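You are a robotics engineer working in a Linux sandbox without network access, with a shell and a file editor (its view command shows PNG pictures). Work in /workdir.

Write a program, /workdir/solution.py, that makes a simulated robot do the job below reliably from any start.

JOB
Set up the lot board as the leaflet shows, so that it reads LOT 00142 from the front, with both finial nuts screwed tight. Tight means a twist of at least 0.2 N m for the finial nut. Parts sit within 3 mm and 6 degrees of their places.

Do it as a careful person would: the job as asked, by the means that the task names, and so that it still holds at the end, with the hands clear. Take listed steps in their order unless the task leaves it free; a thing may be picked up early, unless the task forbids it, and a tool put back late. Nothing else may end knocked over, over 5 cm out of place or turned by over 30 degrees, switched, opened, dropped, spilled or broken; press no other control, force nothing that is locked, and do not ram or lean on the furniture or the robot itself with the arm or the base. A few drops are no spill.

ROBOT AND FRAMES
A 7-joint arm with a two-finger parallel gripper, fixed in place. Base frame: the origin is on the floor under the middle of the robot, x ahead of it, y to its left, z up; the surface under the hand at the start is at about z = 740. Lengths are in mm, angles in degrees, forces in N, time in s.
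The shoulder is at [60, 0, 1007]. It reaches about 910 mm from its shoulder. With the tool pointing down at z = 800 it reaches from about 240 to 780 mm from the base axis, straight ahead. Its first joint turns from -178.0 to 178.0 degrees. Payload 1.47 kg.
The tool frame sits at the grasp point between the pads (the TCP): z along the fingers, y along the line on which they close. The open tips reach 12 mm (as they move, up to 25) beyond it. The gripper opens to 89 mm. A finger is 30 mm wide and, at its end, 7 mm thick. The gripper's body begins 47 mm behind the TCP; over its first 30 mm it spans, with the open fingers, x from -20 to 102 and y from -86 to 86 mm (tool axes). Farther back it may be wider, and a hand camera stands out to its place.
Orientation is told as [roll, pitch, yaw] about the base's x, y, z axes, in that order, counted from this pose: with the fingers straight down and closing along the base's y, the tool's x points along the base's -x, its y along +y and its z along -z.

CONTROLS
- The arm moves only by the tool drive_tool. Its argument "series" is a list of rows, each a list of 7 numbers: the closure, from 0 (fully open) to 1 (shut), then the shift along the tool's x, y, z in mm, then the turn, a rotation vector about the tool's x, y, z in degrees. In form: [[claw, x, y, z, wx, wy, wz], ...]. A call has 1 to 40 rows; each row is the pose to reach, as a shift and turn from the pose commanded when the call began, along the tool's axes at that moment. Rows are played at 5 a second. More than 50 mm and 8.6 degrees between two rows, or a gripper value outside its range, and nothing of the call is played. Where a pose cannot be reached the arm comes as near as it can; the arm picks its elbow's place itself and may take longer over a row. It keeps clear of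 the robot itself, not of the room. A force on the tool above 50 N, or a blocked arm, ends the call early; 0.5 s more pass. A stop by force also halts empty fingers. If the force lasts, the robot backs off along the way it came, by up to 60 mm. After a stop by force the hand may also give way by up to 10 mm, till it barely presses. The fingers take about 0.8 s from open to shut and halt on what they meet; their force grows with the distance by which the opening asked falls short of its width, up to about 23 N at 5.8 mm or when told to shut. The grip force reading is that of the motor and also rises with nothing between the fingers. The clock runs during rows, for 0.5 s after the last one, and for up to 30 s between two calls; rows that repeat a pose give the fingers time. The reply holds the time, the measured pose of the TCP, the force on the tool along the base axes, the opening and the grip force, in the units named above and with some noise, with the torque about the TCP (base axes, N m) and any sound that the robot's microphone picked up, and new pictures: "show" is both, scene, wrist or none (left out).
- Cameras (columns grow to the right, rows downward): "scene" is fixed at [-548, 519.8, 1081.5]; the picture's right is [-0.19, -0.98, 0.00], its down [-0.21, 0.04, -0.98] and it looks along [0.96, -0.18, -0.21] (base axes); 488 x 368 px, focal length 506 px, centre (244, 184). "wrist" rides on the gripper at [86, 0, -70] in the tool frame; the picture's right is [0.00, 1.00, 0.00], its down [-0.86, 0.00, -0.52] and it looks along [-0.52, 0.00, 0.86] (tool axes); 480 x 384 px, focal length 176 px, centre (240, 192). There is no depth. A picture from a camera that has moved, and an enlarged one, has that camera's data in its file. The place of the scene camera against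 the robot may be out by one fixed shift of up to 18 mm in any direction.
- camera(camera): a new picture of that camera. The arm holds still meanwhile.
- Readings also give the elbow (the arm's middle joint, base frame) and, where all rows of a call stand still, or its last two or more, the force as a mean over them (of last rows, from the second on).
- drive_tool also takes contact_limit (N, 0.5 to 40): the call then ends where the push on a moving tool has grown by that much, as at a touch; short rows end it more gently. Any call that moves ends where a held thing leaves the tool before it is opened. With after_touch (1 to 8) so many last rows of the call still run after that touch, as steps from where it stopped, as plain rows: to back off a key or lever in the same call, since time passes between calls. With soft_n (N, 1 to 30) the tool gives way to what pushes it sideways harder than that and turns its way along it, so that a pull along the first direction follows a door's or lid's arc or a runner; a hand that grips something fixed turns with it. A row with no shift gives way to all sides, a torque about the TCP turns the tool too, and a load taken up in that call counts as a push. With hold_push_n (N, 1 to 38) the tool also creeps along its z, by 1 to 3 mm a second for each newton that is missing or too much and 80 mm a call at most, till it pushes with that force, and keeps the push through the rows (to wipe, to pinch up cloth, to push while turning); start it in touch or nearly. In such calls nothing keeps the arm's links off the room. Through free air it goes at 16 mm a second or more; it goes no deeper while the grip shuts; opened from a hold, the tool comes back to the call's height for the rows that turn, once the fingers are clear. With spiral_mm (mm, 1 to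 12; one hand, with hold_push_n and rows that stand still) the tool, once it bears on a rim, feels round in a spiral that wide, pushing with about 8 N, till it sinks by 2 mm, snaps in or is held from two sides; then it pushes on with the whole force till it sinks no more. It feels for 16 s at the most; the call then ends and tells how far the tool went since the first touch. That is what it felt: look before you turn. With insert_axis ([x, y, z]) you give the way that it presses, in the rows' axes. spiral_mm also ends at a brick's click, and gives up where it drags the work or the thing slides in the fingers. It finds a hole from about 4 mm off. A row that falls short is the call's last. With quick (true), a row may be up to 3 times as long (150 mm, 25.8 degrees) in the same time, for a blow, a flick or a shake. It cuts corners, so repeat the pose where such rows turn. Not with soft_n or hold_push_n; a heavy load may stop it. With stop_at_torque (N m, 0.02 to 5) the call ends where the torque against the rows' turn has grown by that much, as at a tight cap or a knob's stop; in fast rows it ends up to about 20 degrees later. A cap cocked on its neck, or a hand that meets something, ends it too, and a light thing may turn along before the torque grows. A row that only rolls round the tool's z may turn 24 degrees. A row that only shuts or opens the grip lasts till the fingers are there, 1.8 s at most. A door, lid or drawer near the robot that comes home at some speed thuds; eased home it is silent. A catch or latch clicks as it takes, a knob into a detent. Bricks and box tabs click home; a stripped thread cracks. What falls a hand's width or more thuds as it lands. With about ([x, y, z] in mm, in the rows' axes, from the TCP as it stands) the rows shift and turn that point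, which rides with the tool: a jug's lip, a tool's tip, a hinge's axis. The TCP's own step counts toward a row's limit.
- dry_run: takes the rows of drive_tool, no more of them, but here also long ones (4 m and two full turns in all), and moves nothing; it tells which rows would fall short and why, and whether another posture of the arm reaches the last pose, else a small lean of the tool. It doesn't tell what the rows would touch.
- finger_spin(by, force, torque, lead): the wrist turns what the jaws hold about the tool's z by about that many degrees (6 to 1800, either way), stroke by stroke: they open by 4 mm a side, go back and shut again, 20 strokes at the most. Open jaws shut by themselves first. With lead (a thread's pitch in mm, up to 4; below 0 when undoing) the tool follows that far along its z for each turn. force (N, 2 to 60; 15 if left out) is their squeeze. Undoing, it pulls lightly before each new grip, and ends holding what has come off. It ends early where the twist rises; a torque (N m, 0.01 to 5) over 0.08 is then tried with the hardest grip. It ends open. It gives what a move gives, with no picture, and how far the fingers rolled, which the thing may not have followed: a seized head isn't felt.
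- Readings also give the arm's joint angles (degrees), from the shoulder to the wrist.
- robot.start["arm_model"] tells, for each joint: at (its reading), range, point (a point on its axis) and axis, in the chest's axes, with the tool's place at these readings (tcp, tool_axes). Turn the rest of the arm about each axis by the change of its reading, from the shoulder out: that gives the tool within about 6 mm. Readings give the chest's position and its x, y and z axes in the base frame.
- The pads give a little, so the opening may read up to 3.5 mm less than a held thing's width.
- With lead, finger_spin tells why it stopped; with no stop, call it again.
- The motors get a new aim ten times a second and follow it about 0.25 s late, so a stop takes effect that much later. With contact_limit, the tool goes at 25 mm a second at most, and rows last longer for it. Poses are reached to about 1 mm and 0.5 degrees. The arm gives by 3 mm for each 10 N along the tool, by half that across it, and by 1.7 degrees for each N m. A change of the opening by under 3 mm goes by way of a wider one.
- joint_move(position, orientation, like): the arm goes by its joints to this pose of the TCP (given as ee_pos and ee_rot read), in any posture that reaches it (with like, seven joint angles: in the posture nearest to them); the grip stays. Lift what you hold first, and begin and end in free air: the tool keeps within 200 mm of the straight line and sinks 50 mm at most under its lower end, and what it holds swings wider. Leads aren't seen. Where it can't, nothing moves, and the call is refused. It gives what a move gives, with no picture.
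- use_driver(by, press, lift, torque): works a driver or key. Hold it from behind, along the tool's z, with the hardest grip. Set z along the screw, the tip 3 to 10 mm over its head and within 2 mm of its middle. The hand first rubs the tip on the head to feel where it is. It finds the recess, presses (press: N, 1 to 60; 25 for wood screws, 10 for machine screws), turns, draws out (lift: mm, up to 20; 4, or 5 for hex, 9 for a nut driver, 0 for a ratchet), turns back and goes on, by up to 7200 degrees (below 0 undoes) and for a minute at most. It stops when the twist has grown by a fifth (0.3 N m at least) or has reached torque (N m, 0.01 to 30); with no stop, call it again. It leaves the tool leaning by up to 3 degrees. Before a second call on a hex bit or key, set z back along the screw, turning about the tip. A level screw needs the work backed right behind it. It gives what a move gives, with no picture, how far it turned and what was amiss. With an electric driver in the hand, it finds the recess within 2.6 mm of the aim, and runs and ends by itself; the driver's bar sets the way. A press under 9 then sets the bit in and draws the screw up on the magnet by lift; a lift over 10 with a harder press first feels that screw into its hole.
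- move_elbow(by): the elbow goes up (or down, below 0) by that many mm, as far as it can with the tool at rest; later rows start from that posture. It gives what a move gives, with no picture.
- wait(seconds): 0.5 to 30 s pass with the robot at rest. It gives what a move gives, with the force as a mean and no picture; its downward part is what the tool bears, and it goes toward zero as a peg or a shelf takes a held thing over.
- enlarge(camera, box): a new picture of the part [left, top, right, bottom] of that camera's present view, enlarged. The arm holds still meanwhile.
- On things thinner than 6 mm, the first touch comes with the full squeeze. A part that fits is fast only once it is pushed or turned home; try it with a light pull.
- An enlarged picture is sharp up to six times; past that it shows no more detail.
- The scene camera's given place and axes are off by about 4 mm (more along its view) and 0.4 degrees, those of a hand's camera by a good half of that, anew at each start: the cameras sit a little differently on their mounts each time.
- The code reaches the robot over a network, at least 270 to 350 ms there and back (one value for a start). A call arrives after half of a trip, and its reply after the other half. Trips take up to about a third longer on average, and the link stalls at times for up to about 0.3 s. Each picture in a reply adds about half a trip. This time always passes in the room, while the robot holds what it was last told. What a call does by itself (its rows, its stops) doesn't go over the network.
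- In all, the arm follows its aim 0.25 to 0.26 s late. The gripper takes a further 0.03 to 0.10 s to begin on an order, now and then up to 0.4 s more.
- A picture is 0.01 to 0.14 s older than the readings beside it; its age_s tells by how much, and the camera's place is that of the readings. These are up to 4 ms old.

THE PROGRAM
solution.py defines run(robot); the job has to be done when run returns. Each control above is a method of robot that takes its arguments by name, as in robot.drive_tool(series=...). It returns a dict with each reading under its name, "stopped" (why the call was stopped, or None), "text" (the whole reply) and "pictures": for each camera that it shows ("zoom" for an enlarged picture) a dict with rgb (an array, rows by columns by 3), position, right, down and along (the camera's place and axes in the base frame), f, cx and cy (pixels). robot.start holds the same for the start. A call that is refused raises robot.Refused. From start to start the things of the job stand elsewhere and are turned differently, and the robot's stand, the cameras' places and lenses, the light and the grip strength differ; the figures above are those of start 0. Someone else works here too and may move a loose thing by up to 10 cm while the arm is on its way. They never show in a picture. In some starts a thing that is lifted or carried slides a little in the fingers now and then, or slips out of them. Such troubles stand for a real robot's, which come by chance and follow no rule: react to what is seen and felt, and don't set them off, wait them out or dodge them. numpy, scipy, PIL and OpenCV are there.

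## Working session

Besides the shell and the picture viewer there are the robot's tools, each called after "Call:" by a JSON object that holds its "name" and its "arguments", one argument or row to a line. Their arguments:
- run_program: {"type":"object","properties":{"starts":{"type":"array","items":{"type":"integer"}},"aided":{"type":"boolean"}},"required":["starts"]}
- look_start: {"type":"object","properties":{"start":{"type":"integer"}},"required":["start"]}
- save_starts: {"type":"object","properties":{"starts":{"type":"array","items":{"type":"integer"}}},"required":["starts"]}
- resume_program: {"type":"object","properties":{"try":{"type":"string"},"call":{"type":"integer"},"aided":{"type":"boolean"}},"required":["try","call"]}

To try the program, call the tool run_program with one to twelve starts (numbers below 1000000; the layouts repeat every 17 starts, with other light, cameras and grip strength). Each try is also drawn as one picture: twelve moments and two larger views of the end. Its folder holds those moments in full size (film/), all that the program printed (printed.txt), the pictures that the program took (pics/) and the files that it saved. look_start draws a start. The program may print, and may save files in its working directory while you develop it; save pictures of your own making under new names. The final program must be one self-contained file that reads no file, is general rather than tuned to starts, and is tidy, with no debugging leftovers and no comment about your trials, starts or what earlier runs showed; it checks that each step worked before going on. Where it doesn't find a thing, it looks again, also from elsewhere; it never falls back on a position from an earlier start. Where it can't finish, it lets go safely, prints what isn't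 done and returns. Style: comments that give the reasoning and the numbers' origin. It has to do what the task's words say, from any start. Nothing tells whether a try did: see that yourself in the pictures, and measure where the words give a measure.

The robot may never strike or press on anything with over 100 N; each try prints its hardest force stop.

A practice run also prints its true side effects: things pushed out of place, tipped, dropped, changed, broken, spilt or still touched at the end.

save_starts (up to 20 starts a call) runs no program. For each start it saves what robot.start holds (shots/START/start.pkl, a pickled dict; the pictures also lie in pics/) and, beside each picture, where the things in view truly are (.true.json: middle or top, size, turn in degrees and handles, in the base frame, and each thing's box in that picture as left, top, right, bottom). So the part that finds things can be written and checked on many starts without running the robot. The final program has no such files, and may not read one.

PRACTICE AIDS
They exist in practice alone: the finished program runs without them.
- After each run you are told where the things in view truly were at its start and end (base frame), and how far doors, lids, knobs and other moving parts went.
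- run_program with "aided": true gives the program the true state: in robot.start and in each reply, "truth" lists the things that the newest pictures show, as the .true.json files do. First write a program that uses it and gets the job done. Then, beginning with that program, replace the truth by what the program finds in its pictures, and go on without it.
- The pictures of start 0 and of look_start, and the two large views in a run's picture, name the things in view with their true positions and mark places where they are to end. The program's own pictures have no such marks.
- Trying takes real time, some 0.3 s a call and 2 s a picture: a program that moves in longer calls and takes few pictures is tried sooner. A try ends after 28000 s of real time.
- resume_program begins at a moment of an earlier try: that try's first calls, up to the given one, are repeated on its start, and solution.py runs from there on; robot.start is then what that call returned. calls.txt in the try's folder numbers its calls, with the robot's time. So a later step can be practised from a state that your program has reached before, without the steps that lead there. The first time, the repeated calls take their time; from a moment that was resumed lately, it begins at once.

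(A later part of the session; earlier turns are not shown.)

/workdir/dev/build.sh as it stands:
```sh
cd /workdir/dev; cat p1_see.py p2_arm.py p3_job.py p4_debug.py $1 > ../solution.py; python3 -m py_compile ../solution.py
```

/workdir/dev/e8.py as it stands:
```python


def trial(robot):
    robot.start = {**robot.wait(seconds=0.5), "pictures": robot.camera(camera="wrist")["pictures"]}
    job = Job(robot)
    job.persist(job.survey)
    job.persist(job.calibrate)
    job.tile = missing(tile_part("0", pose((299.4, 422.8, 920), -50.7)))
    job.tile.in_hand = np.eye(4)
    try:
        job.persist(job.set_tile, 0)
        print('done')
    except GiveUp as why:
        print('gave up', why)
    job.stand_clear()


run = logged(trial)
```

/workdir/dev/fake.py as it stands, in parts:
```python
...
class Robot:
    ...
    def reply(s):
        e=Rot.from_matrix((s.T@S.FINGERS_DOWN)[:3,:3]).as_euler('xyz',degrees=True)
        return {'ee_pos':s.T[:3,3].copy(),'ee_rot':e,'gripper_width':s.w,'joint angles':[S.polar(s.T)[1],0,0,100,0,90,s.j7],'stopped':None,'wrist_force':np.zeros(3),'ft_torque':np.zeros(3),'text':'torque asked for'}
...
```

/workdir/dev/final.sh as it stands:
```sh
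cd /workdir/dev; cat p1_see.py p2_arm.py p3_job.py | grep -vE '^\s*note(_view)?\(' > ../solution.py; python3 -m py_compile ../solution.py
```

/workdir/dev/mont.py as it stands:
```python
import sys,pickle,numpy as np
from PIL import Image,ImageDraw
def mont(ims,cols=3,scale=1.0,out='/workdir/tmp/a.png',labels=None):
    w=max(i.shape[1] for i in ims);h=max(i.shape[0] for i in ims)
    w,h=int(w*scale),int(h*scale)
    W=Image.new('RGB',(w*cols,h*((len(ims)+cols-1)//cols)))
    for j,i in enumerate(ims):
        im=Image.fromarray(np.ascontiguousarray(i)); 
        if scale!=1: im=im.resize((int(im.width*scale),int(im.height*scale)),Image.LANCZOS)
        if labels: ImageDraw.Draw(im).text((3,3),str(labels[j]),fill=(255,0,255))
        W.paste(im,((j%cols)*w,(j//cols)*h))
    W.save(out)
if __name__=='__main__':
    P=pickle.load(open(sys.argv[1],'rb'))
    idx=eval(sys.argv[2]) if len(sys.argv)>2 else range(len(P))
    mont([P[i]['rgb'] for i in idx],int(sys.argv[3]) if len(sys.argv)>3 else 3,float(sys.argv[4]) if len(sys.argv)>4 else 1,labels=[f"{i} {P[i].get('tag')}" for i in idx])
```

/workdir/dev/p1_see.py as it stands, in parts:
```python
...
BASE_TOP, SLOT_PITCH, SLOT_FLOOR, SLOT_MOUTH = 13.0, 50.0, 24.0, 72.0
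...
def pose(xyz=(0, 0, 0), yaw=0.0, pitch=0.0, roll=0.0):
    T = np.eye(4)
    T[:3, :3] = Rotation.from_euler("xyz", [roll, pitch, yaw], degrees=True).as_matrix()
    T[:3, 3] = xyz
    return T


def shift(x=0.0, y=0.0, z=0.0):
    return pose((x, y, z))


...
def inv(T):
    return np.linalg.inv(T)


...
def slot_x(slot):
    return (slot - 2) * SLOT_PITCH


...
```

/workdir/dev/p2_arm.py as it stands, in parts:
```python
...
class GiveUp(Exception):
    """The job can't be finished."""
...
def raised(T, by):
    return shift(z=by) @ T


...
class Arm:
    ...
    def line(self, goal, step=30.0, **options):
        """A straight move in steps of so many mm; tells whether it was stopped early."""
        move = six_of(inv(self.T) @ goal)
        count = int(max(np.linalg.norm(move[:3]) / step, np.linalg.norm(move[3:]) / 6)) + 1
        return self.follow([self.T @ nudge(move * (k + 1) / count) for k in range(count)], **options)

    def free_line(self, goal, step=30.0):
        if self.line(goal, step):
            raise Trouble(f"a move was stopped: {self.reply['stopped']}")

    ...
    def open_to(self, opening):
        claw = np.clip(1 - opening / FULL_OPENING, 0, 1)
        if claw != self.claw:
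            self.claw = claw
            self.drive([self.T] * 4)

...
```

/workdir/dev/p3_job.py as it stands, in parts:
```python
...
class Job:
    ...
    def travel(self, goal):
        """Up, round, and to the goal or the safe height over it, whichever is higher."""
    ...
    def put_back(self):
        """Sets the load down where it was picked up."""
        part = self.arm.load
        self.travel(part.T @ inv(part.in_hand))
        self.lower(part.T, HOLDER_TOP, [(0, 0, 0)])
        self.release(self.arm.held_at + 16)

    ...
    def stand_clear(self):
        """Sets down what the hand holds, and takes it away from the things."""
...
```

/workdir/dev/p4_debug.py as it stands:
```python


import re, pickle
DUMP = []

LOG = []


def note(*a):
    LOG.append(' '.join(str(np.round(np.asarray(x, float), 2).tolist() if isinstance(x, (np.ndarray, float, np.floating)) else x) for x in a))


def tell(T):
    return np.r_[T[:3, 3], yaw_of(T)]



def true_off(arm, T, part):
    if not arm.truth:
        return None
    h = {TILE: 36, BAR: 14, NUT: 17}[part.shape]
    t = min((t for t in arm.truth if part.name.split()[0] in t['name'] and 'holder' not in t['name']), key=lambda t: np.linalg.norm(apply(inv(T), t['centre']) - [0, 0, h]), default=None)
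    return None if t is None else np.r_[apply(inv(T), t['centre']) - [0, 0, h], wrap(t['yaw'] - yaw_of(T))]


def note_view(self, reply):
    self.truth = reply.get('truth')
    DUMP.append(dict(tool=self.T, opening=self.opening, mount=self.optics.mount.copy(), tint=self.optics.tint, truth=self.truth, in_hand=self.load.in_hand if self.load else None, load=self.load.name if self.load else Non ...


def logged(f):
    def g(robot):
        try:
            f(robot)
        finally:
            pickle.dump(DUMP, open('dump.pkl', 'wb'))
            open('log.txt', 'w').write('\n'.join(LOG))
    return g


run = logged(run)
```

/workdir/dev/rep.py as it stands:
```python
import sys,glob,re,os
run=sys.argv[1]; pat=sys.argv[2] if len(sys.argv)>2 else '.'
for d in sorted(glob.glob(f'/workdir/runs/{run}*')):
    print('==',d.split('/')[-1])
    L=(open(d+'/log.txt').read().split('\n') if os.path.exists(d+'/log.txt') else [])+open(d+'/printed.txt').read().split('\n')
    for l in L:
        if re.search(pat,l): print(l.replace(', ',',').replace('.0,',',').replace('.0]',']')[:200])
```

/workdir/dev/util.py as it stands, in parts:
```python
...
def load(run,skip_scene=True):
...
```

```bash
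cd /workdir; python3 dev/rep.py 056_start85 '.' | grep -v 'loose' | cut -c1-200 | tail -32; cat dev/e5.py; sh dev/build.sh e5.py
```

```text
== 056_start85
survey 3 frame [364.46,340.93,740,-50.32] bar [309.61,186.74,740,137.3] nuts [515.71,51,740,-0] [170.71,348,740,-0] leaflet [545.71,297,740,-42]
walls (np.float64(-135.0),534)
holders ([610,91,740,141],4,[('9',-30),('2',24),('1',83)]) ([120,544,740,121],3,[('7',-55),('0',0),('4',55)])
calibrate 0 [365.52,342.05,740,-50.51] 0.81 [1.3,0.07,-2.68,0.1,-0.03,0.08] 0.8 8
  measure tile 0 [298.81,422.75,764,-50.51] 0.85 0.0 [-4.7,-0.17,-0] true None
  patches [509,562,624]
  patches [564,265,376]
  examine tile 0 [561.39,259.17,776.9] [0,-0.01,1] true None
  face [1.24,0.75]
  grip tile 0 76.5 -1.0 72.6 15.44 roll -109.13 -69.48
  measure tile 0 [561.11,259.96,740,-43.53] 1.0 1.0 [-0.75,0.38,0] true None
  last look 0.99 [0.59,-0.28]
  gripped 6.4 [-0.1,-0.55,0.8,0.3,-0.1,0.07] [0.5,0.6,0]
  frame [365.59,341.21,740,-50.54] 0.75 [0.69,-0.49,-0.03]
  true None
  aim False [[0.64,-0.52],[0.61,-0.55]]
  lowered 5.1 [[0.27,0.32],[0.29,0.33]] [0,-0.1,1.1] [0.01,0.02,-0.05]
  pressed -0.1 [-0.4,0.9,1.1]
done


# practice harness: picks a part and lets go of it in mid-carry, again and again
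_rng = np.random.default_rng()


def drop(self, spot):
    arm, part = self.arm, self.arm.load
    goal = self.frame @ spot @ inv(part.in_hand)
    up = at_height(arm.T, self.safe_height(arm.T))
    arm.free_line(up)
    path = arm.swing_path(at_height(goal, self.safe_height(goal)))
    k = max(1, int(_rng.uniform(0.3, 1.0) * len(path)))
    if k > 3:
        arm.follow(path[:k - 3])
    rest = [within_reach(T) for T in path[max(0, k - 3):k + 3]]
    wide = 1 - (arm.opening + 8) / FULL_OPENING
    rows = [[float(1 if i < 2 else wide), *map(float, six_of(inv(arm.T) @ T))] for i, T in enumerate(rest)]
    arm.ask(self.robot.drive_tool, series=rows)
    arm.claw, arm.load = wide, None
    part.T, part.lost = arm.T @ part.in_hand, True
    note('FORCED', part.name, k, len(path), tell(part.T), arm.reply['time_s'])


def trial(robot):
    job = Job(robot)
    job.persist(job.survey)
    job.persist(job.calibrate)
    slot = 1 + int(robot.start['ee_pos'][0]) % 4
    try:
        for k in range(slot if KIND == 'tile' else 0):
            job.persist(job.set_tile, k)
        for n in range(ROUNDS + 1):
            if KIND == 'nut':
                x = STUD_X * (-1) ** n
                spot = pose((x, 0, POST_TOP + BAR_H), 180 * (x < 0))
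                job.bar_on = True
                job.nut = job.nut or job.nuts[0]
                job.persist(job.fetch_nut, x, spot)
            elif KIND == 'bar':
                spot = shift(z=POST_TOP)
                job.persist(job.fetch_bar, spot)
            else:
                spot = shift(slot_x(slot), 0, SLOT_FLOOR)
                job.persist(job.fetch_tile, slot)
            note('HELD', job.arm.reply['time_s'])
            if n < ROUNDS and job.arm.load:
                drop(job, spot)
        if KIND == 'tile':
            job.persist(job.set_tile, slot)
        print('all rounds done')
    except GiveUp as why:
        print('gave up in round', n, why)
    job.stand_clear()


run = logged(trial)
KIND, ROUNDS = 'tile', 2


def persist(self, step, *args):
    for _ in range(4):
        try:
            if self.arm.load and self.arm.load.lost:
                self.put_back()
            return step(*args)
        except Trouble as why:
            note('TROUBLE', why, tell(self.arm.T), self.arm.reply['time_s'])
    raise GiveUp("three times")


Job.persist = persist
```

```bash
cd /workdir; cat runs/056_start85/log.txt | cut -c1-200 | head -70; ls runs/056_start85 runs/056_start85/pics | head -80; tail -50 runs/056_start85/calls.txt | tr '\n' ';'
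```

```text
survey 3 frame [364.46, 340.93, 740.0, -50.32] bar [309.61, 186.74, 740.0, 137.3] nuts [515.71, 51.0, 740.0, -0.0] [170.71, 348.0, 740.0, -0.0] leaflet [545.71, 297.0, 740.0, -42.0]
walls (np.float64(-135.0), 534)
holders ([610.0, 91.0, 740.0, 141.0], 4, [('9', -30), ('2', 24), ('1', 83)]) ([120.0, 544.0, 740.0, 121.0], 3, [('7', -55), ('0', 0), ('4', 55)])
calibrate 0 [365.52, 342.05, 740.0, -50.51] 0.81 [1.3, 0.07, -2.68, 0.1, -0.03, 0.08] 0.8 8
  measure tile 0 [298.81, 422.75, 764.0, -50.51] 0.85 0.0 [-4.7, -0.17, -0.0] true None
  loose [405.82, 428.36, 776.48] [0.03, -0.01, 1.0] 0.45 0.78
  loose [408.37, 418.96, 797.3] [0.0, -0.03, 1.0] 0.4 0.86
  loose [406.32, 429.22, 782.84] [0.03, -0.0, 1.0] 0.35 0.78
  loose [409.82, 427.24, 788.22] [0.04, -0.01, 1.0] 0.29 0.98
  loose [376.98, 441.9, 773.05] [0.06, 0.46, 0.89] 0.1 0.15
  loose [375.69, 439.46, 778.43] [-0.09, 0.46, 0.89] 0.08 0.08
  loose [411.49, 425.89, 782.93] [-1.0, -0.01, -0.09] 0.07 0.97
  loose [391.49, 432.79, 777.21] [0.17, -0.52, 0.83] 0.05 0.33
  loose [386.04, 444.21, 761.28] [-0.49, 0.44, 0.76] 0.03 0.25
  loose [387.79, 438.82, 771.34] [0.28, 0.48, -0.83] 0.03 0.17
  patches [509.0, 562.0, 624.0]
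  patches [564.0, 265.0, 376.0]
  loose [561.39, 259.17, 776.9] [0.0, -0.01, 1.0] 0.84 0.98
  examine tile 0 [561.39, 259.17, 776.9] [0.0, -0.01, 1.0] true None
  face [1.24, 0.75]
  grip tile 0 76.5 -1.0 72.6 15.44 roll -109.13 -69.48
  measure tile 0 [561.11, 259.96, 740.0, -43.53] 1.0 1.0 [-0.75, 0.38, 0.0] true None
  last look 0.99 [0.59, -0.28]
  gripped 6.4 [-0.1, -0.55, 0.8, 0.3, -0.1, 0.07] [0.5, 0.6, 0.0]
  frame [365.59, 341.21, 740.0, -50.54] 0.75 [0.69, -0.49, -0.03]
  true None
  aim False [[0.64, -0.52], [0.61, -0.55]]
  lowered 5.1 [[0.27, 0.32], [0.29, 0.33]] [0.0, -0.1, 1.1] [0.01, 0.02, -0.05]
  pressed -0.1 [-0.4, 0.9, 1.1]
runs/056_start85:
calls.txt
dump.pkl
film
film.png
log.txt
pics
printed.txt
solution.py

runs/056_start85/pics:
056_wrist.json
056_wrist.png
063_zoom.json
063_zoom.png
065_zoom.json
065_zoom.png
068_zoom.json
068_zoom.png
071_zoom.json
071_zoom.png
072_zoom.json
072_zoom.png
074_zoom.json
074_zoom.png
075_zoom.json
075_zoom.png
079_zoom.json
079_zoom.png
080_zoom.json
080_zoom.png
082_zoom.json
082_zoom.png
083_zoom.json
083_zoom.png
086_zoom.json
086_zoom.png
088_zoom.json
088_zoom.png
090_zoom.json
090_zoom.png
092_zoom.json
092_zoom.png
095_zoom.json
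095_zoom.png
097_zoom.json
097_zoom.png
099_zoom.json
099_zoom.png
101_zoom.json
101_zoom.png
104_zoom.json
104_zoom.png
106_zoom.json
106_zoom.png
108_zoom.json
108_zoom.png
111_zoom.json
111_zoom.png
113_zoom.json
113_zoom.png
118_zoom.json
118_zoom.png
127_zoom.json
127_zoom.png
128_zoom.json
128_zoom.png
146_zoom.json
146_zoom.png
71 195.3 s enlarge;72 197.7 s drive_tool;73 198.1 s enlarge;74 209.6 s drive_tool;75 210.0 s enlarge;76 212.9 s drive_tool;77 213.3 s enlarge;78 215.6 s drive_tool;79 216.0 s enlarge;80 219.4 s drive_tool;81 219.8 s enlarge;82 223.1 s drive_tool;83 223.5 s enlarge;84 226.1 s drive_tool;85 226.5 s enlarge;86 229.0 s drive_tool;87 229.4 s enlarge;88 240.3 s drive_tool;89 240.7 s enlarge;90 248.8 s drive_tool;91 249.3 s enlarge;92 252.0 s drive_tool;93 254.1 s drive_tool;94 258.8 s drive_tool;95 259.1 s enlarge;96 260.4 s drive_tool;97 262.9 s drive_tool;98 264.1 s drive_tool;99 266.1 s drive_tool;100 268.0 s drive_tool;101 270.1 s drive_tool;102 273.6 s drive_tool;103 273.9 s enlarge;104 274.5 s enlarge;105 275.8 s drive_tool;106 280.3 s drive_tool;107 281.4 s drive_tool;108 282.5 s drive_tool;109 283.6 s drive_tool;110 284.7 s drive_tool;111 291.7 s drive_tool;112 293.6 s drive_tool;113 295.5 s drive_tool;114 297.4 s drive_tool;115 298.8 s drive_tool;116 301.5 s drive_tool;117 302.5 s drive_tool;118 304.0 s drive_tool;119 308.9 s drive_tool;120 309.4 s enlarge;
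```

View /workdir/runs/056_start85/film.png

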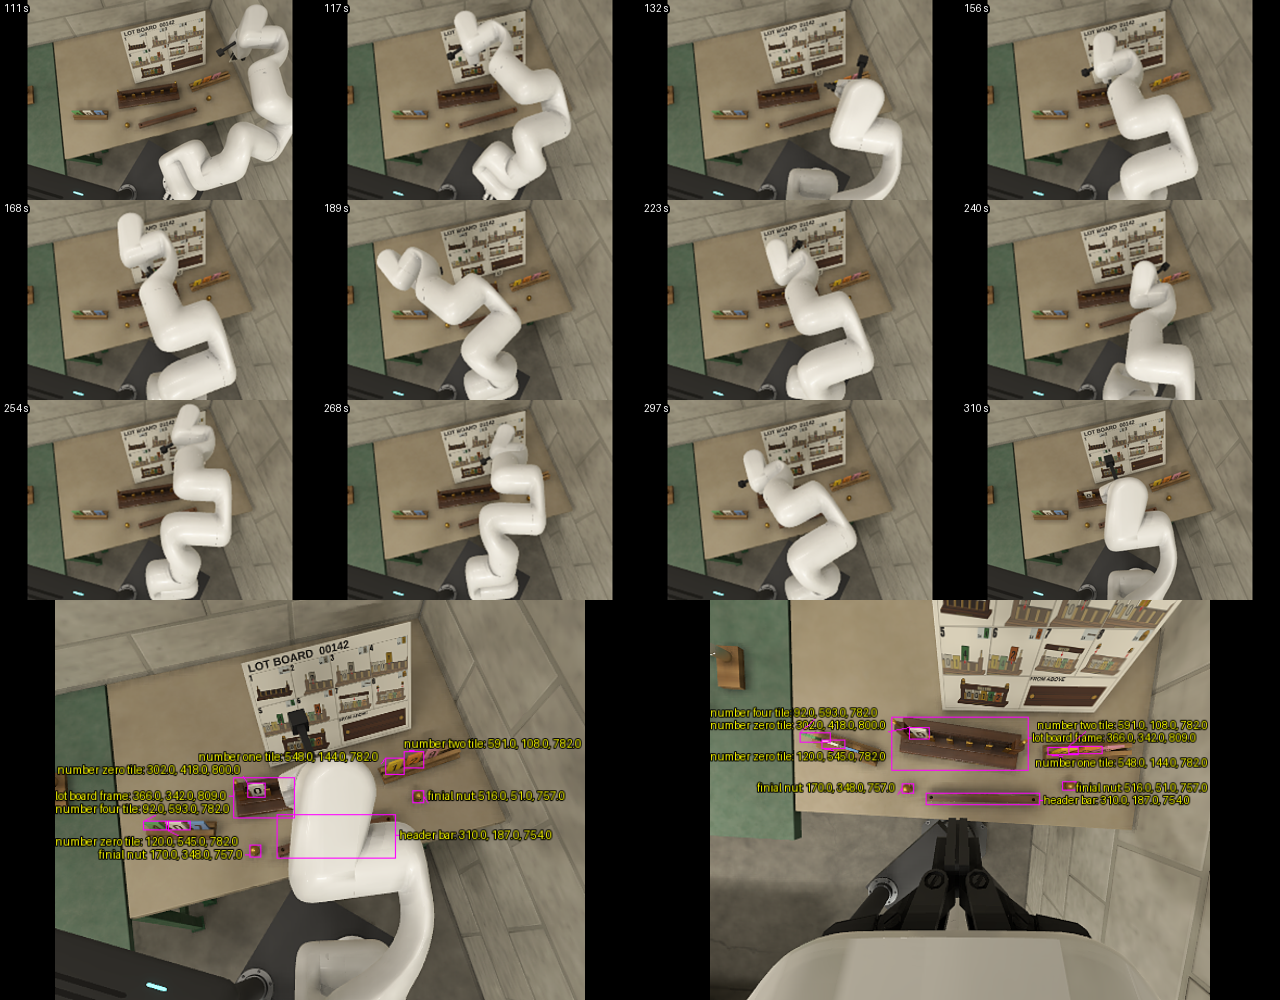

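```bash
cd /workdir; sh dev/build.sh e8.py; sed -n 38,48p runs/055_start85/calls.txt
```

```text
38 107.7 s drive_tool
39 109.6 s drive_tool
40 111.4 s drive_tool
41 117.3 s drive_tool
42 118.7 s wait
43 119.1 s camera
44 121.6 s drive_tool
45 123.9 s drive_tool
46 126.8 s joint_move
47 128.9 s drive_tool
48 129.4 s enlarge
```

Call:
{"name": "resume_program", "arguments": {
  "try": "055_start85",
  "call": 43
}}

```text
start 85: the program ran to its end; ended at 223 s after 38 calls; force stops 0; side effects: none; picture: runs/057_start85/film.png
truly, at the start (base frame, mm): lot board frame middle [366.0, 342.0, 809.0], turned -50.0 degrees; number zero tile middle [120.0, 545.0, 782.0], turned -60.0 degrees; number zero tile middle [678.0, 37.0, 782.0], turned -39.0 degrees; number one tile middle [547.0, 143.0, 782.0], turned -39.0 degrees; number four tile middle [92.0, 593.0, 782.0], turned -60.0 degrees; number two tile middle [591.0, 108.0, 782.0], turned -39.0 degrees; header bar middle [310.0, 187.0, 754.0], turned 137.0 degrees; finial nut middle [170.0, 348.0, 757.0], turned 166.0 degrees; finial nut middle [516.0, 51.0, 757.0], turned 148.0 degrees; number nine tile middle [634.0, 73.0, 782.0], turned -39.0 degrees; tile holder middle [613.0, 90.0, 752.0], turned -39.0 degrees
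truly, at the end (base frame, mm): lot board frame middle [366.0, 342.0, 809.0], turned -50.0 degrees; number zero tile middle [120.0, 545.0, 782.0], turned -60.0 degrees; number zero tile middle [301.0, 419.0, 800.0], turned -51.0 degrees; number one tile middle [548.0, 144.0, 782.0], turned -39.0 degrees; number four tile middle [92.0, 593.0, 782.0], turned -60.0 degrees; number two tile middle [591.0, 108.0, 782.0], turned -39.0 degrees; header bar middle [310.0, 187.0, 754.0], turned 137.0 degrees; finial nut middle [170.0, 348.0, 757.0], turned 166.0 degrees; finial nut middle [516.0, 51.0, 757.0], turned 148.0 degrees
done
```

```bash
cd /workdir; python3 dev/rep.py 057_start85 '.' | tail -8 | cut -c1-160; cat > dev/e9.py <<'EOF'


# practice harness: lets a tile go just over the frame, beside the slots
_rng = np.random.default_rng()


def drop(self, spot):
    arm, part = self.arm, self.arm.load
    y = _rng.choice([14, 22, 28, -16, -26])
    goal = self.frame @ shift(spot[0, 3] + _rng.uniform(-25, 25), y, 45) @ pose(yaw=_rng.uniform(-4, 4), roll=np.sign(y) * 3) @ inv(part.in_hand)
    self.travel(goal)
    arm.line(goal, 10, contact_limit=4)
    arm.load = None
    arm.open_to(40)
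    arm.free_line(raised(arm.T, 60), 10)
    part.T, part.lost = raised(self.frame @ spot, 140), True
    note('FORCED', part.name, y, tell(goal), arm.reply['time_s'])


def trial(robot):
    job = Job(robot)
    job.persist(job.survey)
    job.persist(job.calibrate)
    slot = int(robot.start['ee_pos'][0]) % 3
    try:
        for k in range(slot):
            job.persist(job.set_tile, k)
        for n in range(3):
            spot = shift(slot_x(slot), 0, SLOT_FLOOR)
            job.persist(job.fetch_tile, slot)
            note('HELD', job.arm.reply['time_s'])
            if n < 2 and job.arm.load:
                drop(job, spot)
        job.persist(job.set_tile, slot)
        print('all rounds done')
    except GiveUp as why:
        print('gave up in round', n, why)
    job.stand_clear()


run = logged(trial)


def persist(self, step, *args):
    for _ in range(4):
        try:
            if self.arm.load and self.arm.load.lost:
                self.put_back()
            return step(*args)
        except Trouble as why:
            note('TROUBLE', why, tell(self.arm.T), self.arm.reply['time_s'])
    raise GiveUp("three times")


Job.persist = persist
EOF
sh dev/build.sh e9.py
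```

```text
survey 4 frame [364.15,340.84,740,-50.35] bar [309.55,186.06,740,137.1] nuts [512.91,50.82,740,-0] [167.91,347.82,740,-0] leaflet [545.91,296.82,740,-42]
walls (np.float64(-135.0),534)
holders ([610,91,740,141],4,[('9',-30),('2',23),('1',83)]) ([120,544,740,120],3,[('7',-55),('0',0),('4',59)])
calibrate 0 [365.66,342.13,740,-50.04] 0.79 [1.24,0.51,-2.48,0.22,0.1,-0.38] 0.82 6
  measure tile 0 [301.91,419.33,764,-50.04] 1.0 1.0 [-0.12,0.72,0] true None
  face [1.96,1.16]
  pressed -0.1 [0.4,0.4,-0.8]
done
```

Call:
{"name": "run_program", "arguments": {
  "starts": [72,74,76,80,82,83,88,89]
}}

```text
start 72: the program ran to its end; ended at 312 s after 128 calls; force stops 0; side effects: none; picture: runs/058_start72/film.png
truly, at the start (base frame, mm): lot board frame middle [465.0, 274.0, 809.0], turned -46.0 degrees; number zero tile middle [300.0, 553.0, 782.0], turned -56.0 degrees; number zero tile middle [754.0, -49.0, 782.0], turned -34.0 degrees; number one tile middle [615.0, 46.0, 782.0], turned -34.0 degrees; number four tile middle [269.0, 599.0, 782.0], turned -56.0 degrees; number two tile middle [662.0, 15.0, 782.0], turned -34.0 degrees; header bar middle [388.0, 155.0, 754.0], turned 153.0 degrees; finial nut middle [186.0, 375.0, 757.0], turned 150.0 degrees; finial nut middle [500.0, -49.0, 757.0], turned 170.0 degrees; number seven tile middle [332.0, 506.0, 782.0], turned -56.0 degrees; leaflet middle [589.0, 386.0, 873.0], turned -46.0 degrees; tile holder middle [300.0, 553.0, 752.0], turned -56.0 degrees
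truly, at the end (base frame, mm): lot board frame middle [465.0, 274.0, 809.0], turned -46.0 degrees; number zero tile middle [430.0, 309.0, 800.0], turned -46.0 degrees; number zero tile middle [395.0, 345.0, 800.0], turned -46.0 degrees; number one tile middle [482.0, 320.0, 766.0], turned -46.0 degrees; number four tile middle [269.0, 599.0, 782.0], turned -56.0 degrees; number two tile middle [662.0, 15.0, 782.0], turned -34.0 degrees; header bar middle [388.0, 155.0, 754.0], turned 153.0 degrees; finial nut middle [186.0, 375.0, 757.0], turned 150.0 degrees; finial nut middle [500.0, -49.0, 757.0], turned 170.0 degrees
gave up in round 1 the tile 1 has fallen where it can't be gripped

start 74: the program ran to its end; ended at 504 s after 209 calls; force stops 0; side effects: none; picture: runs/058_start74/film.png
truly, at the start (base frame, mm): lot board frame middle [427.0, -126.0, 809.0], turned -93.0 degrees; number zero tile middle [459.0, 162.0, 782.0], turned -72.0 degrees; number zero tile middle [479.0, -551.0, 782.0], turned -114.0 degrees; number one tile middle [548.0, -397.0, 782.0], turned -114.0 degrees; number four tile middle [442.0, 216.0, 782.0], turned -72.0 degrees; number two tile middle [525.0, -448.0, 782.0], turned -114.0 degrees; header bar middle [264.0, -286.0, 754.0], turned -98.0 degrees; finial nut middle [321.0, 51.0, 757.0], turned 93.0 degrees; finial nut middle [357.0, -402.0, 757.0], turned 60.0 degrees; number nine tile middle [502.0, -500.0, 782.0], turned -114.0 degrees
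truly, at the end (base frame, mm): lot board frame middle [427.0, -126.0, 809.0], turned -93.0 degrees; number zero tile middle [430.0, -75.0, 800.0], turned -93.0 degrees; number zero tile middle [433.0, -25.0, 800.0], turned -93.0 degrees; number one tile middle [427.0, -126.0, 800.0], turned -93.0 degrees; number four tile middle [442.0, 215.0, 782.0], turned -72.0 degrees; number two tile middle [525.0, -448.0, 782.0], turned -114.0 degrees; header bar middle [264.0, -286.0, 754.0], turned -98.0 degrees; finial nut middle [321.0, 51.0, 757.0], turned 93.0 degrees; finial nut middle [357.0, -402.0, 757.0], turned 60.0 degrees
all rounds done

start 76: the program ran to its end; ended at 403 s after 155 calls; force stops 0; side effects: none; picture: runs/058_start76/film.png
truly, at the start (base frame, mm): lot board frame middle [506.0, -123.0, 809.0], turned -89.0 degrees; number zero tile middle [469.0, 187.0, 782.0], turned -85.0 degrees; number zero tile middle [536.0, -525.0, 782.0], turned -69.0 degrees; number one tile middle [475.0, -369.0, 782.0], turned -69.0 degrees; number four tile middle [464.0, 243.0, 782.0], turned -85.0 degrees; number two tile middle [496.0, -421.0, 782.0], turned -69.0 degrees; header bar middle [383.0, -63.0, 754.0], turned 96.0 degrees; finial nut middle [329.0, 124.0, 757.0], turned -179.0 degrees; finial nut middle [290.0, -249.0, 757.0], turned -173.0 degrees; number nine tile middle [516.0, -473.0, 782.0], turned -69.0 degrees; tile holder middle [506.0, -447.0, 752.0], turned -69.0 degrees; leaflet middle [742.0, -140.0, 873.0], turned -73.0 degrees
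truly, at the end (base frame, mm): lot board frame middle [506.0, -123.0, 809.0], turned -89.0 degrees; number zero tile middle [468.0, 187.0, 782.0], turned -85.0 degrees; number zero tile middle [560.0, -14.0, 756.0], turned -90.0 degrees; number one tile middle [476.0, -369.0, 782.0], turned -69.0 degrees; number four tile middle [464.0, 243.0, 782.0], turned -85.0 degrees; number two tile middle [496.0, -421.0, 782.0], turned -69.0 degrees; header bar middle [383.0, -63.0, 754.0], turned 96.0 degrees; finial nut middle [329.0, 124.0, 757.0], turned -179.0 degrees; finial nut middle [290.0, -249.0, 757.0], turned -173.0 degrees
gave up in round 2 the tile 0 has fallen where it can't be gripped

start 80: the program ran to its end; ended at 935 s after 342 calls; force stops 0; side effects: none; picture: runs/058_start80/film.png
truly, at the start (base frame, mm): lot board frame middle [408.0, 355.0, 809.0], turned -41.0 degrees; number zero tile middle [225.0, 579.0, 782.0], turned -35.0 degrees; number zero tile middle [690.0, 94.0, 782.0], turned -50.0 degrees; number one tile middle [582.0, 222.0, 782.0], turned -50.0 degrees; number four tile middle [179.0, 611.0, 782.0], turned -35.0 degrees; number two tile middle [618.0, 179.0, 782.0], turned -50.0 degrees; header bar middle [387.0, 216.0, 754.0], turned -43.0 degrees; finial nut middle [156.0, 458.0, 757.0], turned 59.0 degrees; finial nut middle [587.0, 102.0, 757.0], turned 132.0 degrees; number nine tile middle [654.0, 136.0, 782.0], turned -50.0 degrees; tile holder middle [636.0, 158.0, 752.0], turned -50.0 degrees; leaflet middle [652.0, 429.0, 873.0], turned -29.0 degrees
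truly, at the end (base frame, mm): lot board frame middle [408.0, 355.0, 809.0], turned -41.0 degrees; number zero tile middle [403.0, 383.0, 791.0], turned -41.0 degrees; number zero tile middle [333.0, 420.0, 800.0], turned -41.0 degrees; number one tile middle [582.0, 222.0, 782.0], turned -50.0 degrees; number four tile middle [179.0, 611.0, 782.0], turned -35.0 degrees; number two tile middle [618.0, 179.0, 782.0], turned -50.0 degrees; header bar middle [387.0, 216.0, 754.0], turned -43.0 degrees; finial nut middle [156.0, 458.0, 757.0], turned 59.0 degrees; finial nut middle [587.0, 102.0, 757.0], turned 132.0 degrees
gave up in round 1 three times

start 82: the program ran to its end; ended at 911 s after 361 calls; force stops 0; side effects: none; picture: runs/058_start82/film.png
truly, at the start (base frame, mm): lot board frame middle [408.0, 433.0, 809.0], turned -52.0 degrees; number zero tile middle [200.0, 628.0, 782.0], turned -62.0 degrees; number zero tile middle [692.0, 107.0, 782.0], turned -65.0 degrees; number one tile middle [621.0, 259.0, 782.0], turned -65.0 degrees; number four tile middle [174.0, 677.0, 782.0], turned -62.0 degrees; number two tile middle [644.0, 209.0, 782.0], turned -65.0 degrees; header bar middle [347.0, 322.0, 754.0], turned 129.0 degrees; finial nut middle [148.0, 522.0, 757.0], turned 111.0 degrees; number seven tile middle [227.0, 578.0, 782.0], turned -62.0 degrees; tile holder middle [200.0, 628.0, 752.0], turned -62.0 degrees
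truly, at the end (base frame, mm): lot board frame middle [408.0, 434.0, 809.0], turned -52.0 degrees; number zero tile middle [200.0, 628.0, 782.0], turned -62.0 degrees; number zero tile middle [347.0, 512.0, 800.0], turned -52.0 degrees; number one tile middle [621.0, 259.0, 782.0], turned -65.0 degrees; number four tile middle [174.0, 677.0, 782.0], turned -62.0 degrees; number two tile middle [645.0, 209.0, 782.0], turned -65.0 degrees; header bar middle [347.0, 322.0, 754.0], turned 129.0 degrees; finial nut middle [148.0, 522.0, 757.0], turned 111.0 degrees; finial nut middle [476.0, 140.0, 757.0], turned 62.0 degrees
all rounds done

start 83: the program ran to its end; ended at 556 s after 237 calls; force stops 0; side effects: none; picture: runs/058_start83/film.png
truly, at the start (base frame, mm): lot board frame middle [440.0, 326.0, 809.0], turned -36.0 degrees; number zero tile middle [179.0, 481.0, 782.0], turned -28.0 degrees; number zero tile middle [727.0, -2.0, 782.0], turned -37.0 degrees; number one tile middle [593.0, 100.0, 782.0], turned -37.0 degrees; number four tile middle [129.0, 507.0, 782.0], turned -28.0 degrees; number two tile middle [637.0, 66.0, 782.0], turned -37.0 degrees; header bar middle [334.0, 209.0, 754.0], turned -62.0 degrees; finial nut middle [138.0, 321.0, 757.0], turned 149.0 degrees; finial nut middle [447.0, 31.0, 757.0], turned 165.0 degrees; number seven tile middle [229.0, 455.0, 782.0], turned -28.0 degrees; tile holder middle [179.0, 481.0, 752.0], turned -28.0 degrees
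truly, at the end (base frame, mm): lot board frame middle [440.0, 326.0, 809.0], turned -36.0 degrees; number zero tile middle [400.0, 354.0, 800.0], turned -36.0 degrees; number zero tile middle [359.0, 384.0, 800.0], turned -36.0 degrees; number one tile middle [440.0, 325.0, 800.0], turned -36.0 degrees; number four tile middle [129.0, 506.0, 782.0], turned -27.0 degrees; number two tile middle [637.0, 66.0, 782.0], turned -37.0 degrees; header bar middle [334.0, 209.0, 754.0], turned -62.0 degrees; finial nut middle [138.0, 321.0, 757.0], turned 149.0 degrees; finial nut middle [447.0, 31.0, 757.0], turned 165.0 degrees
all rounds done

start 88: the program ran to its end; ended at 576 s after 234 calls; force stops 0; side effects: none; picture: runs/058_start88/film.png
truly, at the start (base frame, mm): lot board frame middle [356.0, 376.0, 809.0], turned -41.0 degrees; number zero tile middle [291.0, 623.0, 782.0], turned -49.0 degrees; number zero tile middle [657.0, 129.0, 782.0], turned -26.0 degrees; number one tile middle [505.0, 202.0, 782.0], turned -26.0 degrees; number four tile middle [255.0, 666.0, 782.0], turned -49.0 degrees; number two tile middle [556.0, 178.0, 782.0], turned -26.0 degrees; header bar middle [276.0, 279.0, 754.0], turned -52.0 degrees; finial nut middle [111.0, 414.0, 757.0], turned 115.0 degrees; finial nut middle [470.0, 90.0, 757.0], turned 137.0 degrees; number nine tile middle [606.0, 154.0, 782.0], turned -26.0 degrees; tile holder middle [581.0, 166.0, 752.0], turned -26.0 degrees
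truly, at the end (base frame, mm): lot board frame middle [356.0, 376.0, 809.0], turned -41.0 degrees; number zero tile middle [316.0, 434.0, 791.0], turned -40.0 degrees; number zero tile middle [281.0, 442.0, 800.0], turned -41.0 degrees; number one tile middle [505.0, 202.0, 782.0], turned -26.0 degrees; number four tile middle [255.0, 666.0, 782.0], turned -49.0 degrees; number two tile middle [556.0, 178.0, 782.0], turned -26.0 degrees; header bar middle [276.0, 279.0, 754.0], turned -52.0 degrees; finial nut middle [111.0, 414.0, 757.0], turned 115.0 degrees; finial nut middle [470.0, 90.0, 757.0], turned 137.0 degrees
gave up in round 2 the tile 0 has fallen where it can't be gripped

start 89: the program ran to its end; ended at 317 s after 131 calls; force stops 0; side effects: none; picture: runs/058_start89/film.png
truly, at the start (base frame, mm): lot board frame middle [465.0, 274.0, 809.0], turned -46.0 degrees; number zero tile middle [300.0, 553.0, 782.0], turned -56.0 degrees; number zero tile middle [754.0, -49.0, 782.0], turned -34.0 degrees; number one tile middle [615.0, 46.0, 782.0], turned -34.0 degrees; number four tile middle [269.0, 599.0, 782.0], turned -56.0 degrees; number two tile middle [662.0, 15.0, 782.0], turned -34.0 degrees; header bar middle [388.0, 155.0, 754.0], turned 153.0 degrees; finial nut middle [186.0, 375.0, 757.0], turned 150.0 degrees; finial nut middle [500.0, -49.0, 757.0], turned 170.0 degrees; leaflet middle [589.0, 386.0, 873.0], turned -46.0 degrees; number seven tile middle [332.0, 506.0, 782.0], turned -56.0 degrees; tile holder middle [685.0, -1.0, 752.0], turned -34.0 degrees
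truly, at the end (base frame, mm): lot board frame middle [465.0, 274.0, 809.0], turned -46.0 degrees; number zero tile middle [430.0, 309.0, 800.0], turned -46.0 degrees; number zero tile middle [395.0, 345.0, 800.0], turned -45.0 degrees; number one tile middle [435.0, 331.0, 776.0], turned -136.0 degrees; number four tile middle [269.0, 599.0, 782.0], turned -56.0 degrees; number two tile middle [662.0, 15.0, 782.0], turned -35.0 degrees; header bar middle [388.0, 155.0, 754.0], turned 153.0 degrees; finial nut middle [186.0, 375.0, 757.0], turned 150.0 degrees; finial nut middle [500.0, -49.0, 757.0], turned 170.0 degrees
gave up in round 1 the tile 1 has fallen where it can't be gripped
```

```bash
cd /workdir; for s in 72 76 80 88 89 82; do python3 dev/rep.py 058_start$s 'FORCED|HELD|TROUBLE|examine|tip |face|move|STOP|joints' | cut -c1-190; done
```

```text
== 058_start72
HELD 238.6
FORCED tile 1 14 [457.43,296.46,837.73,133.93] 254.2
  examine tile 1 [482.39,318.44,766.14] [0.06,1,-0.07] true None
  face [0.35,0.81,0.31]
== 058_start76
HELD 105.9
FORCED tile 0 14 [515.78,-4.69,841.12,89.39] 122.1
  examine tile 0 [519.93,135.55,743.11] [0.02,1,0] true None
  face [0.35,1.22,0.64]
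  tip 83.24 1 72.0 leans [0.81,0.81] roll 13.75 81.38 end [324.25,-358.72,759.46,45] 369.54 0.9
  joints [8.7,18.9,7.7,125.3,-4.2,36.1,16.7] true None
  joints [-30.4,19,-22.2,133.7,14.5,29.5,70.9] [0.38,0.4,-0.04,-0.1,-0,0.1] 72.1 [-0.9,-0.1,-0.3]
  examine tile 0 [327.43,-354.12,743.45] [-0.01,1,0] true None
  face [0.35,0.7,1.34]
  tip 2.16 1 40.0 leans [30.01,60] roll -7.22 -78.27 end [373.77,-351.83,805.87,-150] 407.51 4.19
  joints [-27.3,40.3,-29.9,93.3,13.5,80.9,-16.6] true None
  joints [-31.1,38.7,-45.6,119.1,81,91.1,-152.9] [0.88,0.27,1.48,-0.07,0,0.1] 40.3 [0.6,-0.1,0.7]
  examine tile 0 [397.98,-337.02,776.37] [-0,-0,1] true None
  face [1.16,0.69]
HELD 352.6
FORCED tile 0 14 [515.43,-13.96,849.31,89.74] 368.6
  examine tile 0 [560.11,-14.07,756.74] [0,0.92,0.38] true None
  face [0.35,0.72,1.26]
== 058_start80
HELD 169.0
FORCED tile 0 22 [400.27,385.84,837.73,-44.92] 184.2
  examine tile 0 [401.46,382.01,790.53] [0,-0.28,0.96] true None
TROUBLE the tile 0 isn't to be seen [556.8,196.4,949.7,-119.87] 365.2
  examine tile 0 [401.71,382.06,790.74] [0,-0.28,0.96] true None
TROUBLE the tile 0 isn't to be seen [557,195.6,948,-120.04] 543.8
  examine tile 0 [401.93,382.67,790.72] [-0,-0.3,0.95] true None
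TROUBLE the tile 0 isn't to be seen [557.3,199,948.6,-119.87] 727.6
  examine tile 0 [400.6,381.56,790.25] [0.01,-0.25,0.97] true None
TROUBLE the tile 0 isn't to be seen [554.7,196.3,949.8,-120] 923.3
== 058_start88
HELD 165.5
FORCED tile 0 -16 [316.67,392.92,837.13,-41.74] 180.3
  examine tile 0 [315.69,392.97,789.18] [0,0.01,1] true None
  face [0.73,0.74]
  tip 432.03 1 40.0 leans [15.02,15.02] roll 8.34 -1.91 end [77.59,527.4,822.32,-90] 391.89 0.02
  joints [20.2,-3.2,37.7,143.6,-1,24.2,10.1] true None
STOP stopped in row 8: the held thing left the tool; the commanded pose is now the measured one [78.2,526.8,931.2,-89.83] 0.1 325.9
TROUBLE the tile 0 slipped out of the fingers [78.2,526.8,931.2,-89.83] 325.9
  examine tile 0 [78.12,599.32,743.23] [-0,-1,-0] true None
  face [0.37,0.73,0.35]
  tip 82.13 1 40.0 leans [0.81,0.81] roll -1.95 -4.47 end [99.66,506.79,764.95,-90] 432.37 0.05
  joints [58.9,47.4,39,87.7,-34,57.1,17.5] true None
  joints [47.1,32.4,39.9,117.9,-31.8,41.2,17.3] [0.01,-0.26,-4.25,-0.2,-0.4,-0.3] 40.0 [0.3,0.1,-0.4]
  examine tile 0 [99.79,489.25,742.62] [0,1,0] true None
  face [0.88,0.47,0.35]
  tip -0.04 1 40.0 leans [30.01,60] roll -4.51 51.76 end [138.38,541.17,805.88,-150] 382.73 2.03
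  joints [63.8,51.6,34.6,75.8,-24.6,91,11.1] true None
  joints [64.8,32.8,36.8,123.7,-101.7,69.6,143.2] [0.32,-0.18,-0.7,-0.17,0,-0.25] 40.0 [0,0.7,0.8]
  examine tile 0 [161.44,554.23,776.1] [-0,-0.01,1] true None
  face [0.81,0.51]
HELD 525.5
FORCED tile 0 28 [321.74,439.52,838.93,-42.84] 539.9
  examine tile 0 [313.94,430.39,789.52] [-0.02,-0.17,0.99] true None
  face [0.3,0.35,0.01,0]
== 058_start89
HELD 246.0
FORCED tile 1 22 [472.13,294.06,837.53,130.86] 261.9
  examine tile 1 [435.94,328.8,766.37] [-1,-0,0] true None
  examine tile 1 [435.93,330.06,774.22] [-0.93,0.37,-0] true None
  face [0.37,1.15]
== 058_start82
HELD 103.1
FORCED tile 0 28 [373.73,516.91,838.53,-52.74] 120.1
TROUBLE the tile 0 isn't to be seen [474.5,211.7,950.4,-134.73] 261.3
  examine tile 0 [368.81,504.56,790.37] [0.01,-0.17,0.99] true None
  face [0.16,0.22,0.01,0.01]
  tip 427.81 1 40.0 leans [15.03,24.87] roll 20.84 -4.66 end [528.43,85.42,820.98,-165] 515.47 0.06
  joints [75.6,46.6,-31.3,69.6,26,84.7,6.5] true None
  joints [46.2,39.3,-43.6,97.1,21.7,79.8,-20.1] [-0.55,-0.04,-0.65,0.1,-0.04,0] 40.0 [0,-0.3,0.2]
  examine tile 0 [484.64,74.85,742.8] [-0,1,-0] true None
  face [0.35,0.01,0.01]
  tip 7.7 1 40.0 leans [30.01,60] roll -3.27 -64.93 end [540.55,224.79,799.87,-90] 412.39 4.99
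  joints [45.9,42.6,-43.4,97.4,22.8,82.1,-19.7] true None
  joints [47.9,43.7,-49.2,117.4,96.4,87.6,-145.4] [0.39,0.75,0.82,0.2,-0,0] 40.0 [-1.1,-0.7,0.6]
  examine tile 0 [540.47,251.71,775.51] [0,-0,1] true None
  face [0.04,0.03,0.46,0.85]
  tip 229.76 2 40.0 leans [60,30.01] roll -65.8 -92.3 end [80.09,501.3,769.57,-0] 436.56 4.59
  joints [33,33.3,-31.7,117.5,86.4,76.8,-144.4] true None
  joints [105.4,28.4,-8,116.5,-37,46.6,-53.3] [0.16,0.1,0.1,0.2,-0.1,0] 40.0 [0.9,0.4,1.2]
  examine tile 0 [92.4,501.85,741.77] [-0,1,0] true None
  face [0.35,0.01,0.01]
  tip 10.22 2 40.0 leans [30.01,60] roll 84.66 75.15 end [169.62,413.4,787.88,180] 361.38 8.9
  joints [66.5,26.8,8.6,112.9,31.2,53.7,52.5] true None
  joints [84.2,26.5,17.1,129.8,-72.4,73.2,156] [-0.38,0.5,0.08,0.15,0,0.2] 40.0 [-0.6,-0.3,-0.6]
  examine tile 0 [194.23,413.48,775.4] [0,0,1] true None
  face [0.03,0.03,1.08,0.63]
HELD 635.5
FORCED tile 0 22 [345.16,543.6,838.03,131.89] 654.1
  examine tile 0 [409.59,531.16,751.53] [-0.49,0.87,-0.01] true None
  face [0.35,1.86,1.02]
  tip 583.12 1 72.0 leans [30.01,59.09] roll 18.39 42.7 end [202,456.02,764.31,-150] 306.65 251.8
  joints [83.8,37.1,-25.8,112.4,16.2,6.3,12.7] true None
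  joints [106.5,25,-17,137.6,-106.7,45.5,161.8] [0.26,-0.85,-0.53,-0.06,0.12,-0.2] 72.0 [0.1,0,0]
  examine tile 0 [202.33,457.94,742.56] [-0.02,1,-0] true None
  face [0.35,0.73,0.39]
  tip 41.69 1 40.0 leans [30.01,60] roll 132.87 60.38 end [56.62,507.38,775.87,-150] 381.15 2.64
  joints [109.9,18.1,-43.1,134.6,75.5,35.7,64.9] true None
  joints [119.7,30.9,-10.2,124.4,-81.7,54.7,150.3] [-0.4,0.01,0.06,-0.01,0.2,-0.05] 40.3 [-0.8,0.2,-0.4]
  examine tile 0 [78.57,521.03,775.28] [-0,-0,1] true None
  face [0.99,0.64]
HELD 873.3
```

```bash
cd /workdir/dev; cat > t39.py <<'EOF'
import sys,glob
from util import *
ims=[];lab=[]
for s in (72,76,80,88,89):
    P=[c for c in load(f'058_start{s}') if 'zoom' in c['tag']]
    Q=[c for c in P if c['f']>450][-4:]
    ims+=[c['rgb'] for c in Q]; lab+=[f"{s} {c['tag']}" for c in Q]
mont(ims,4,0.7,labels=lab)
EOF
python3 t39.py
```

```text
(no output)
```

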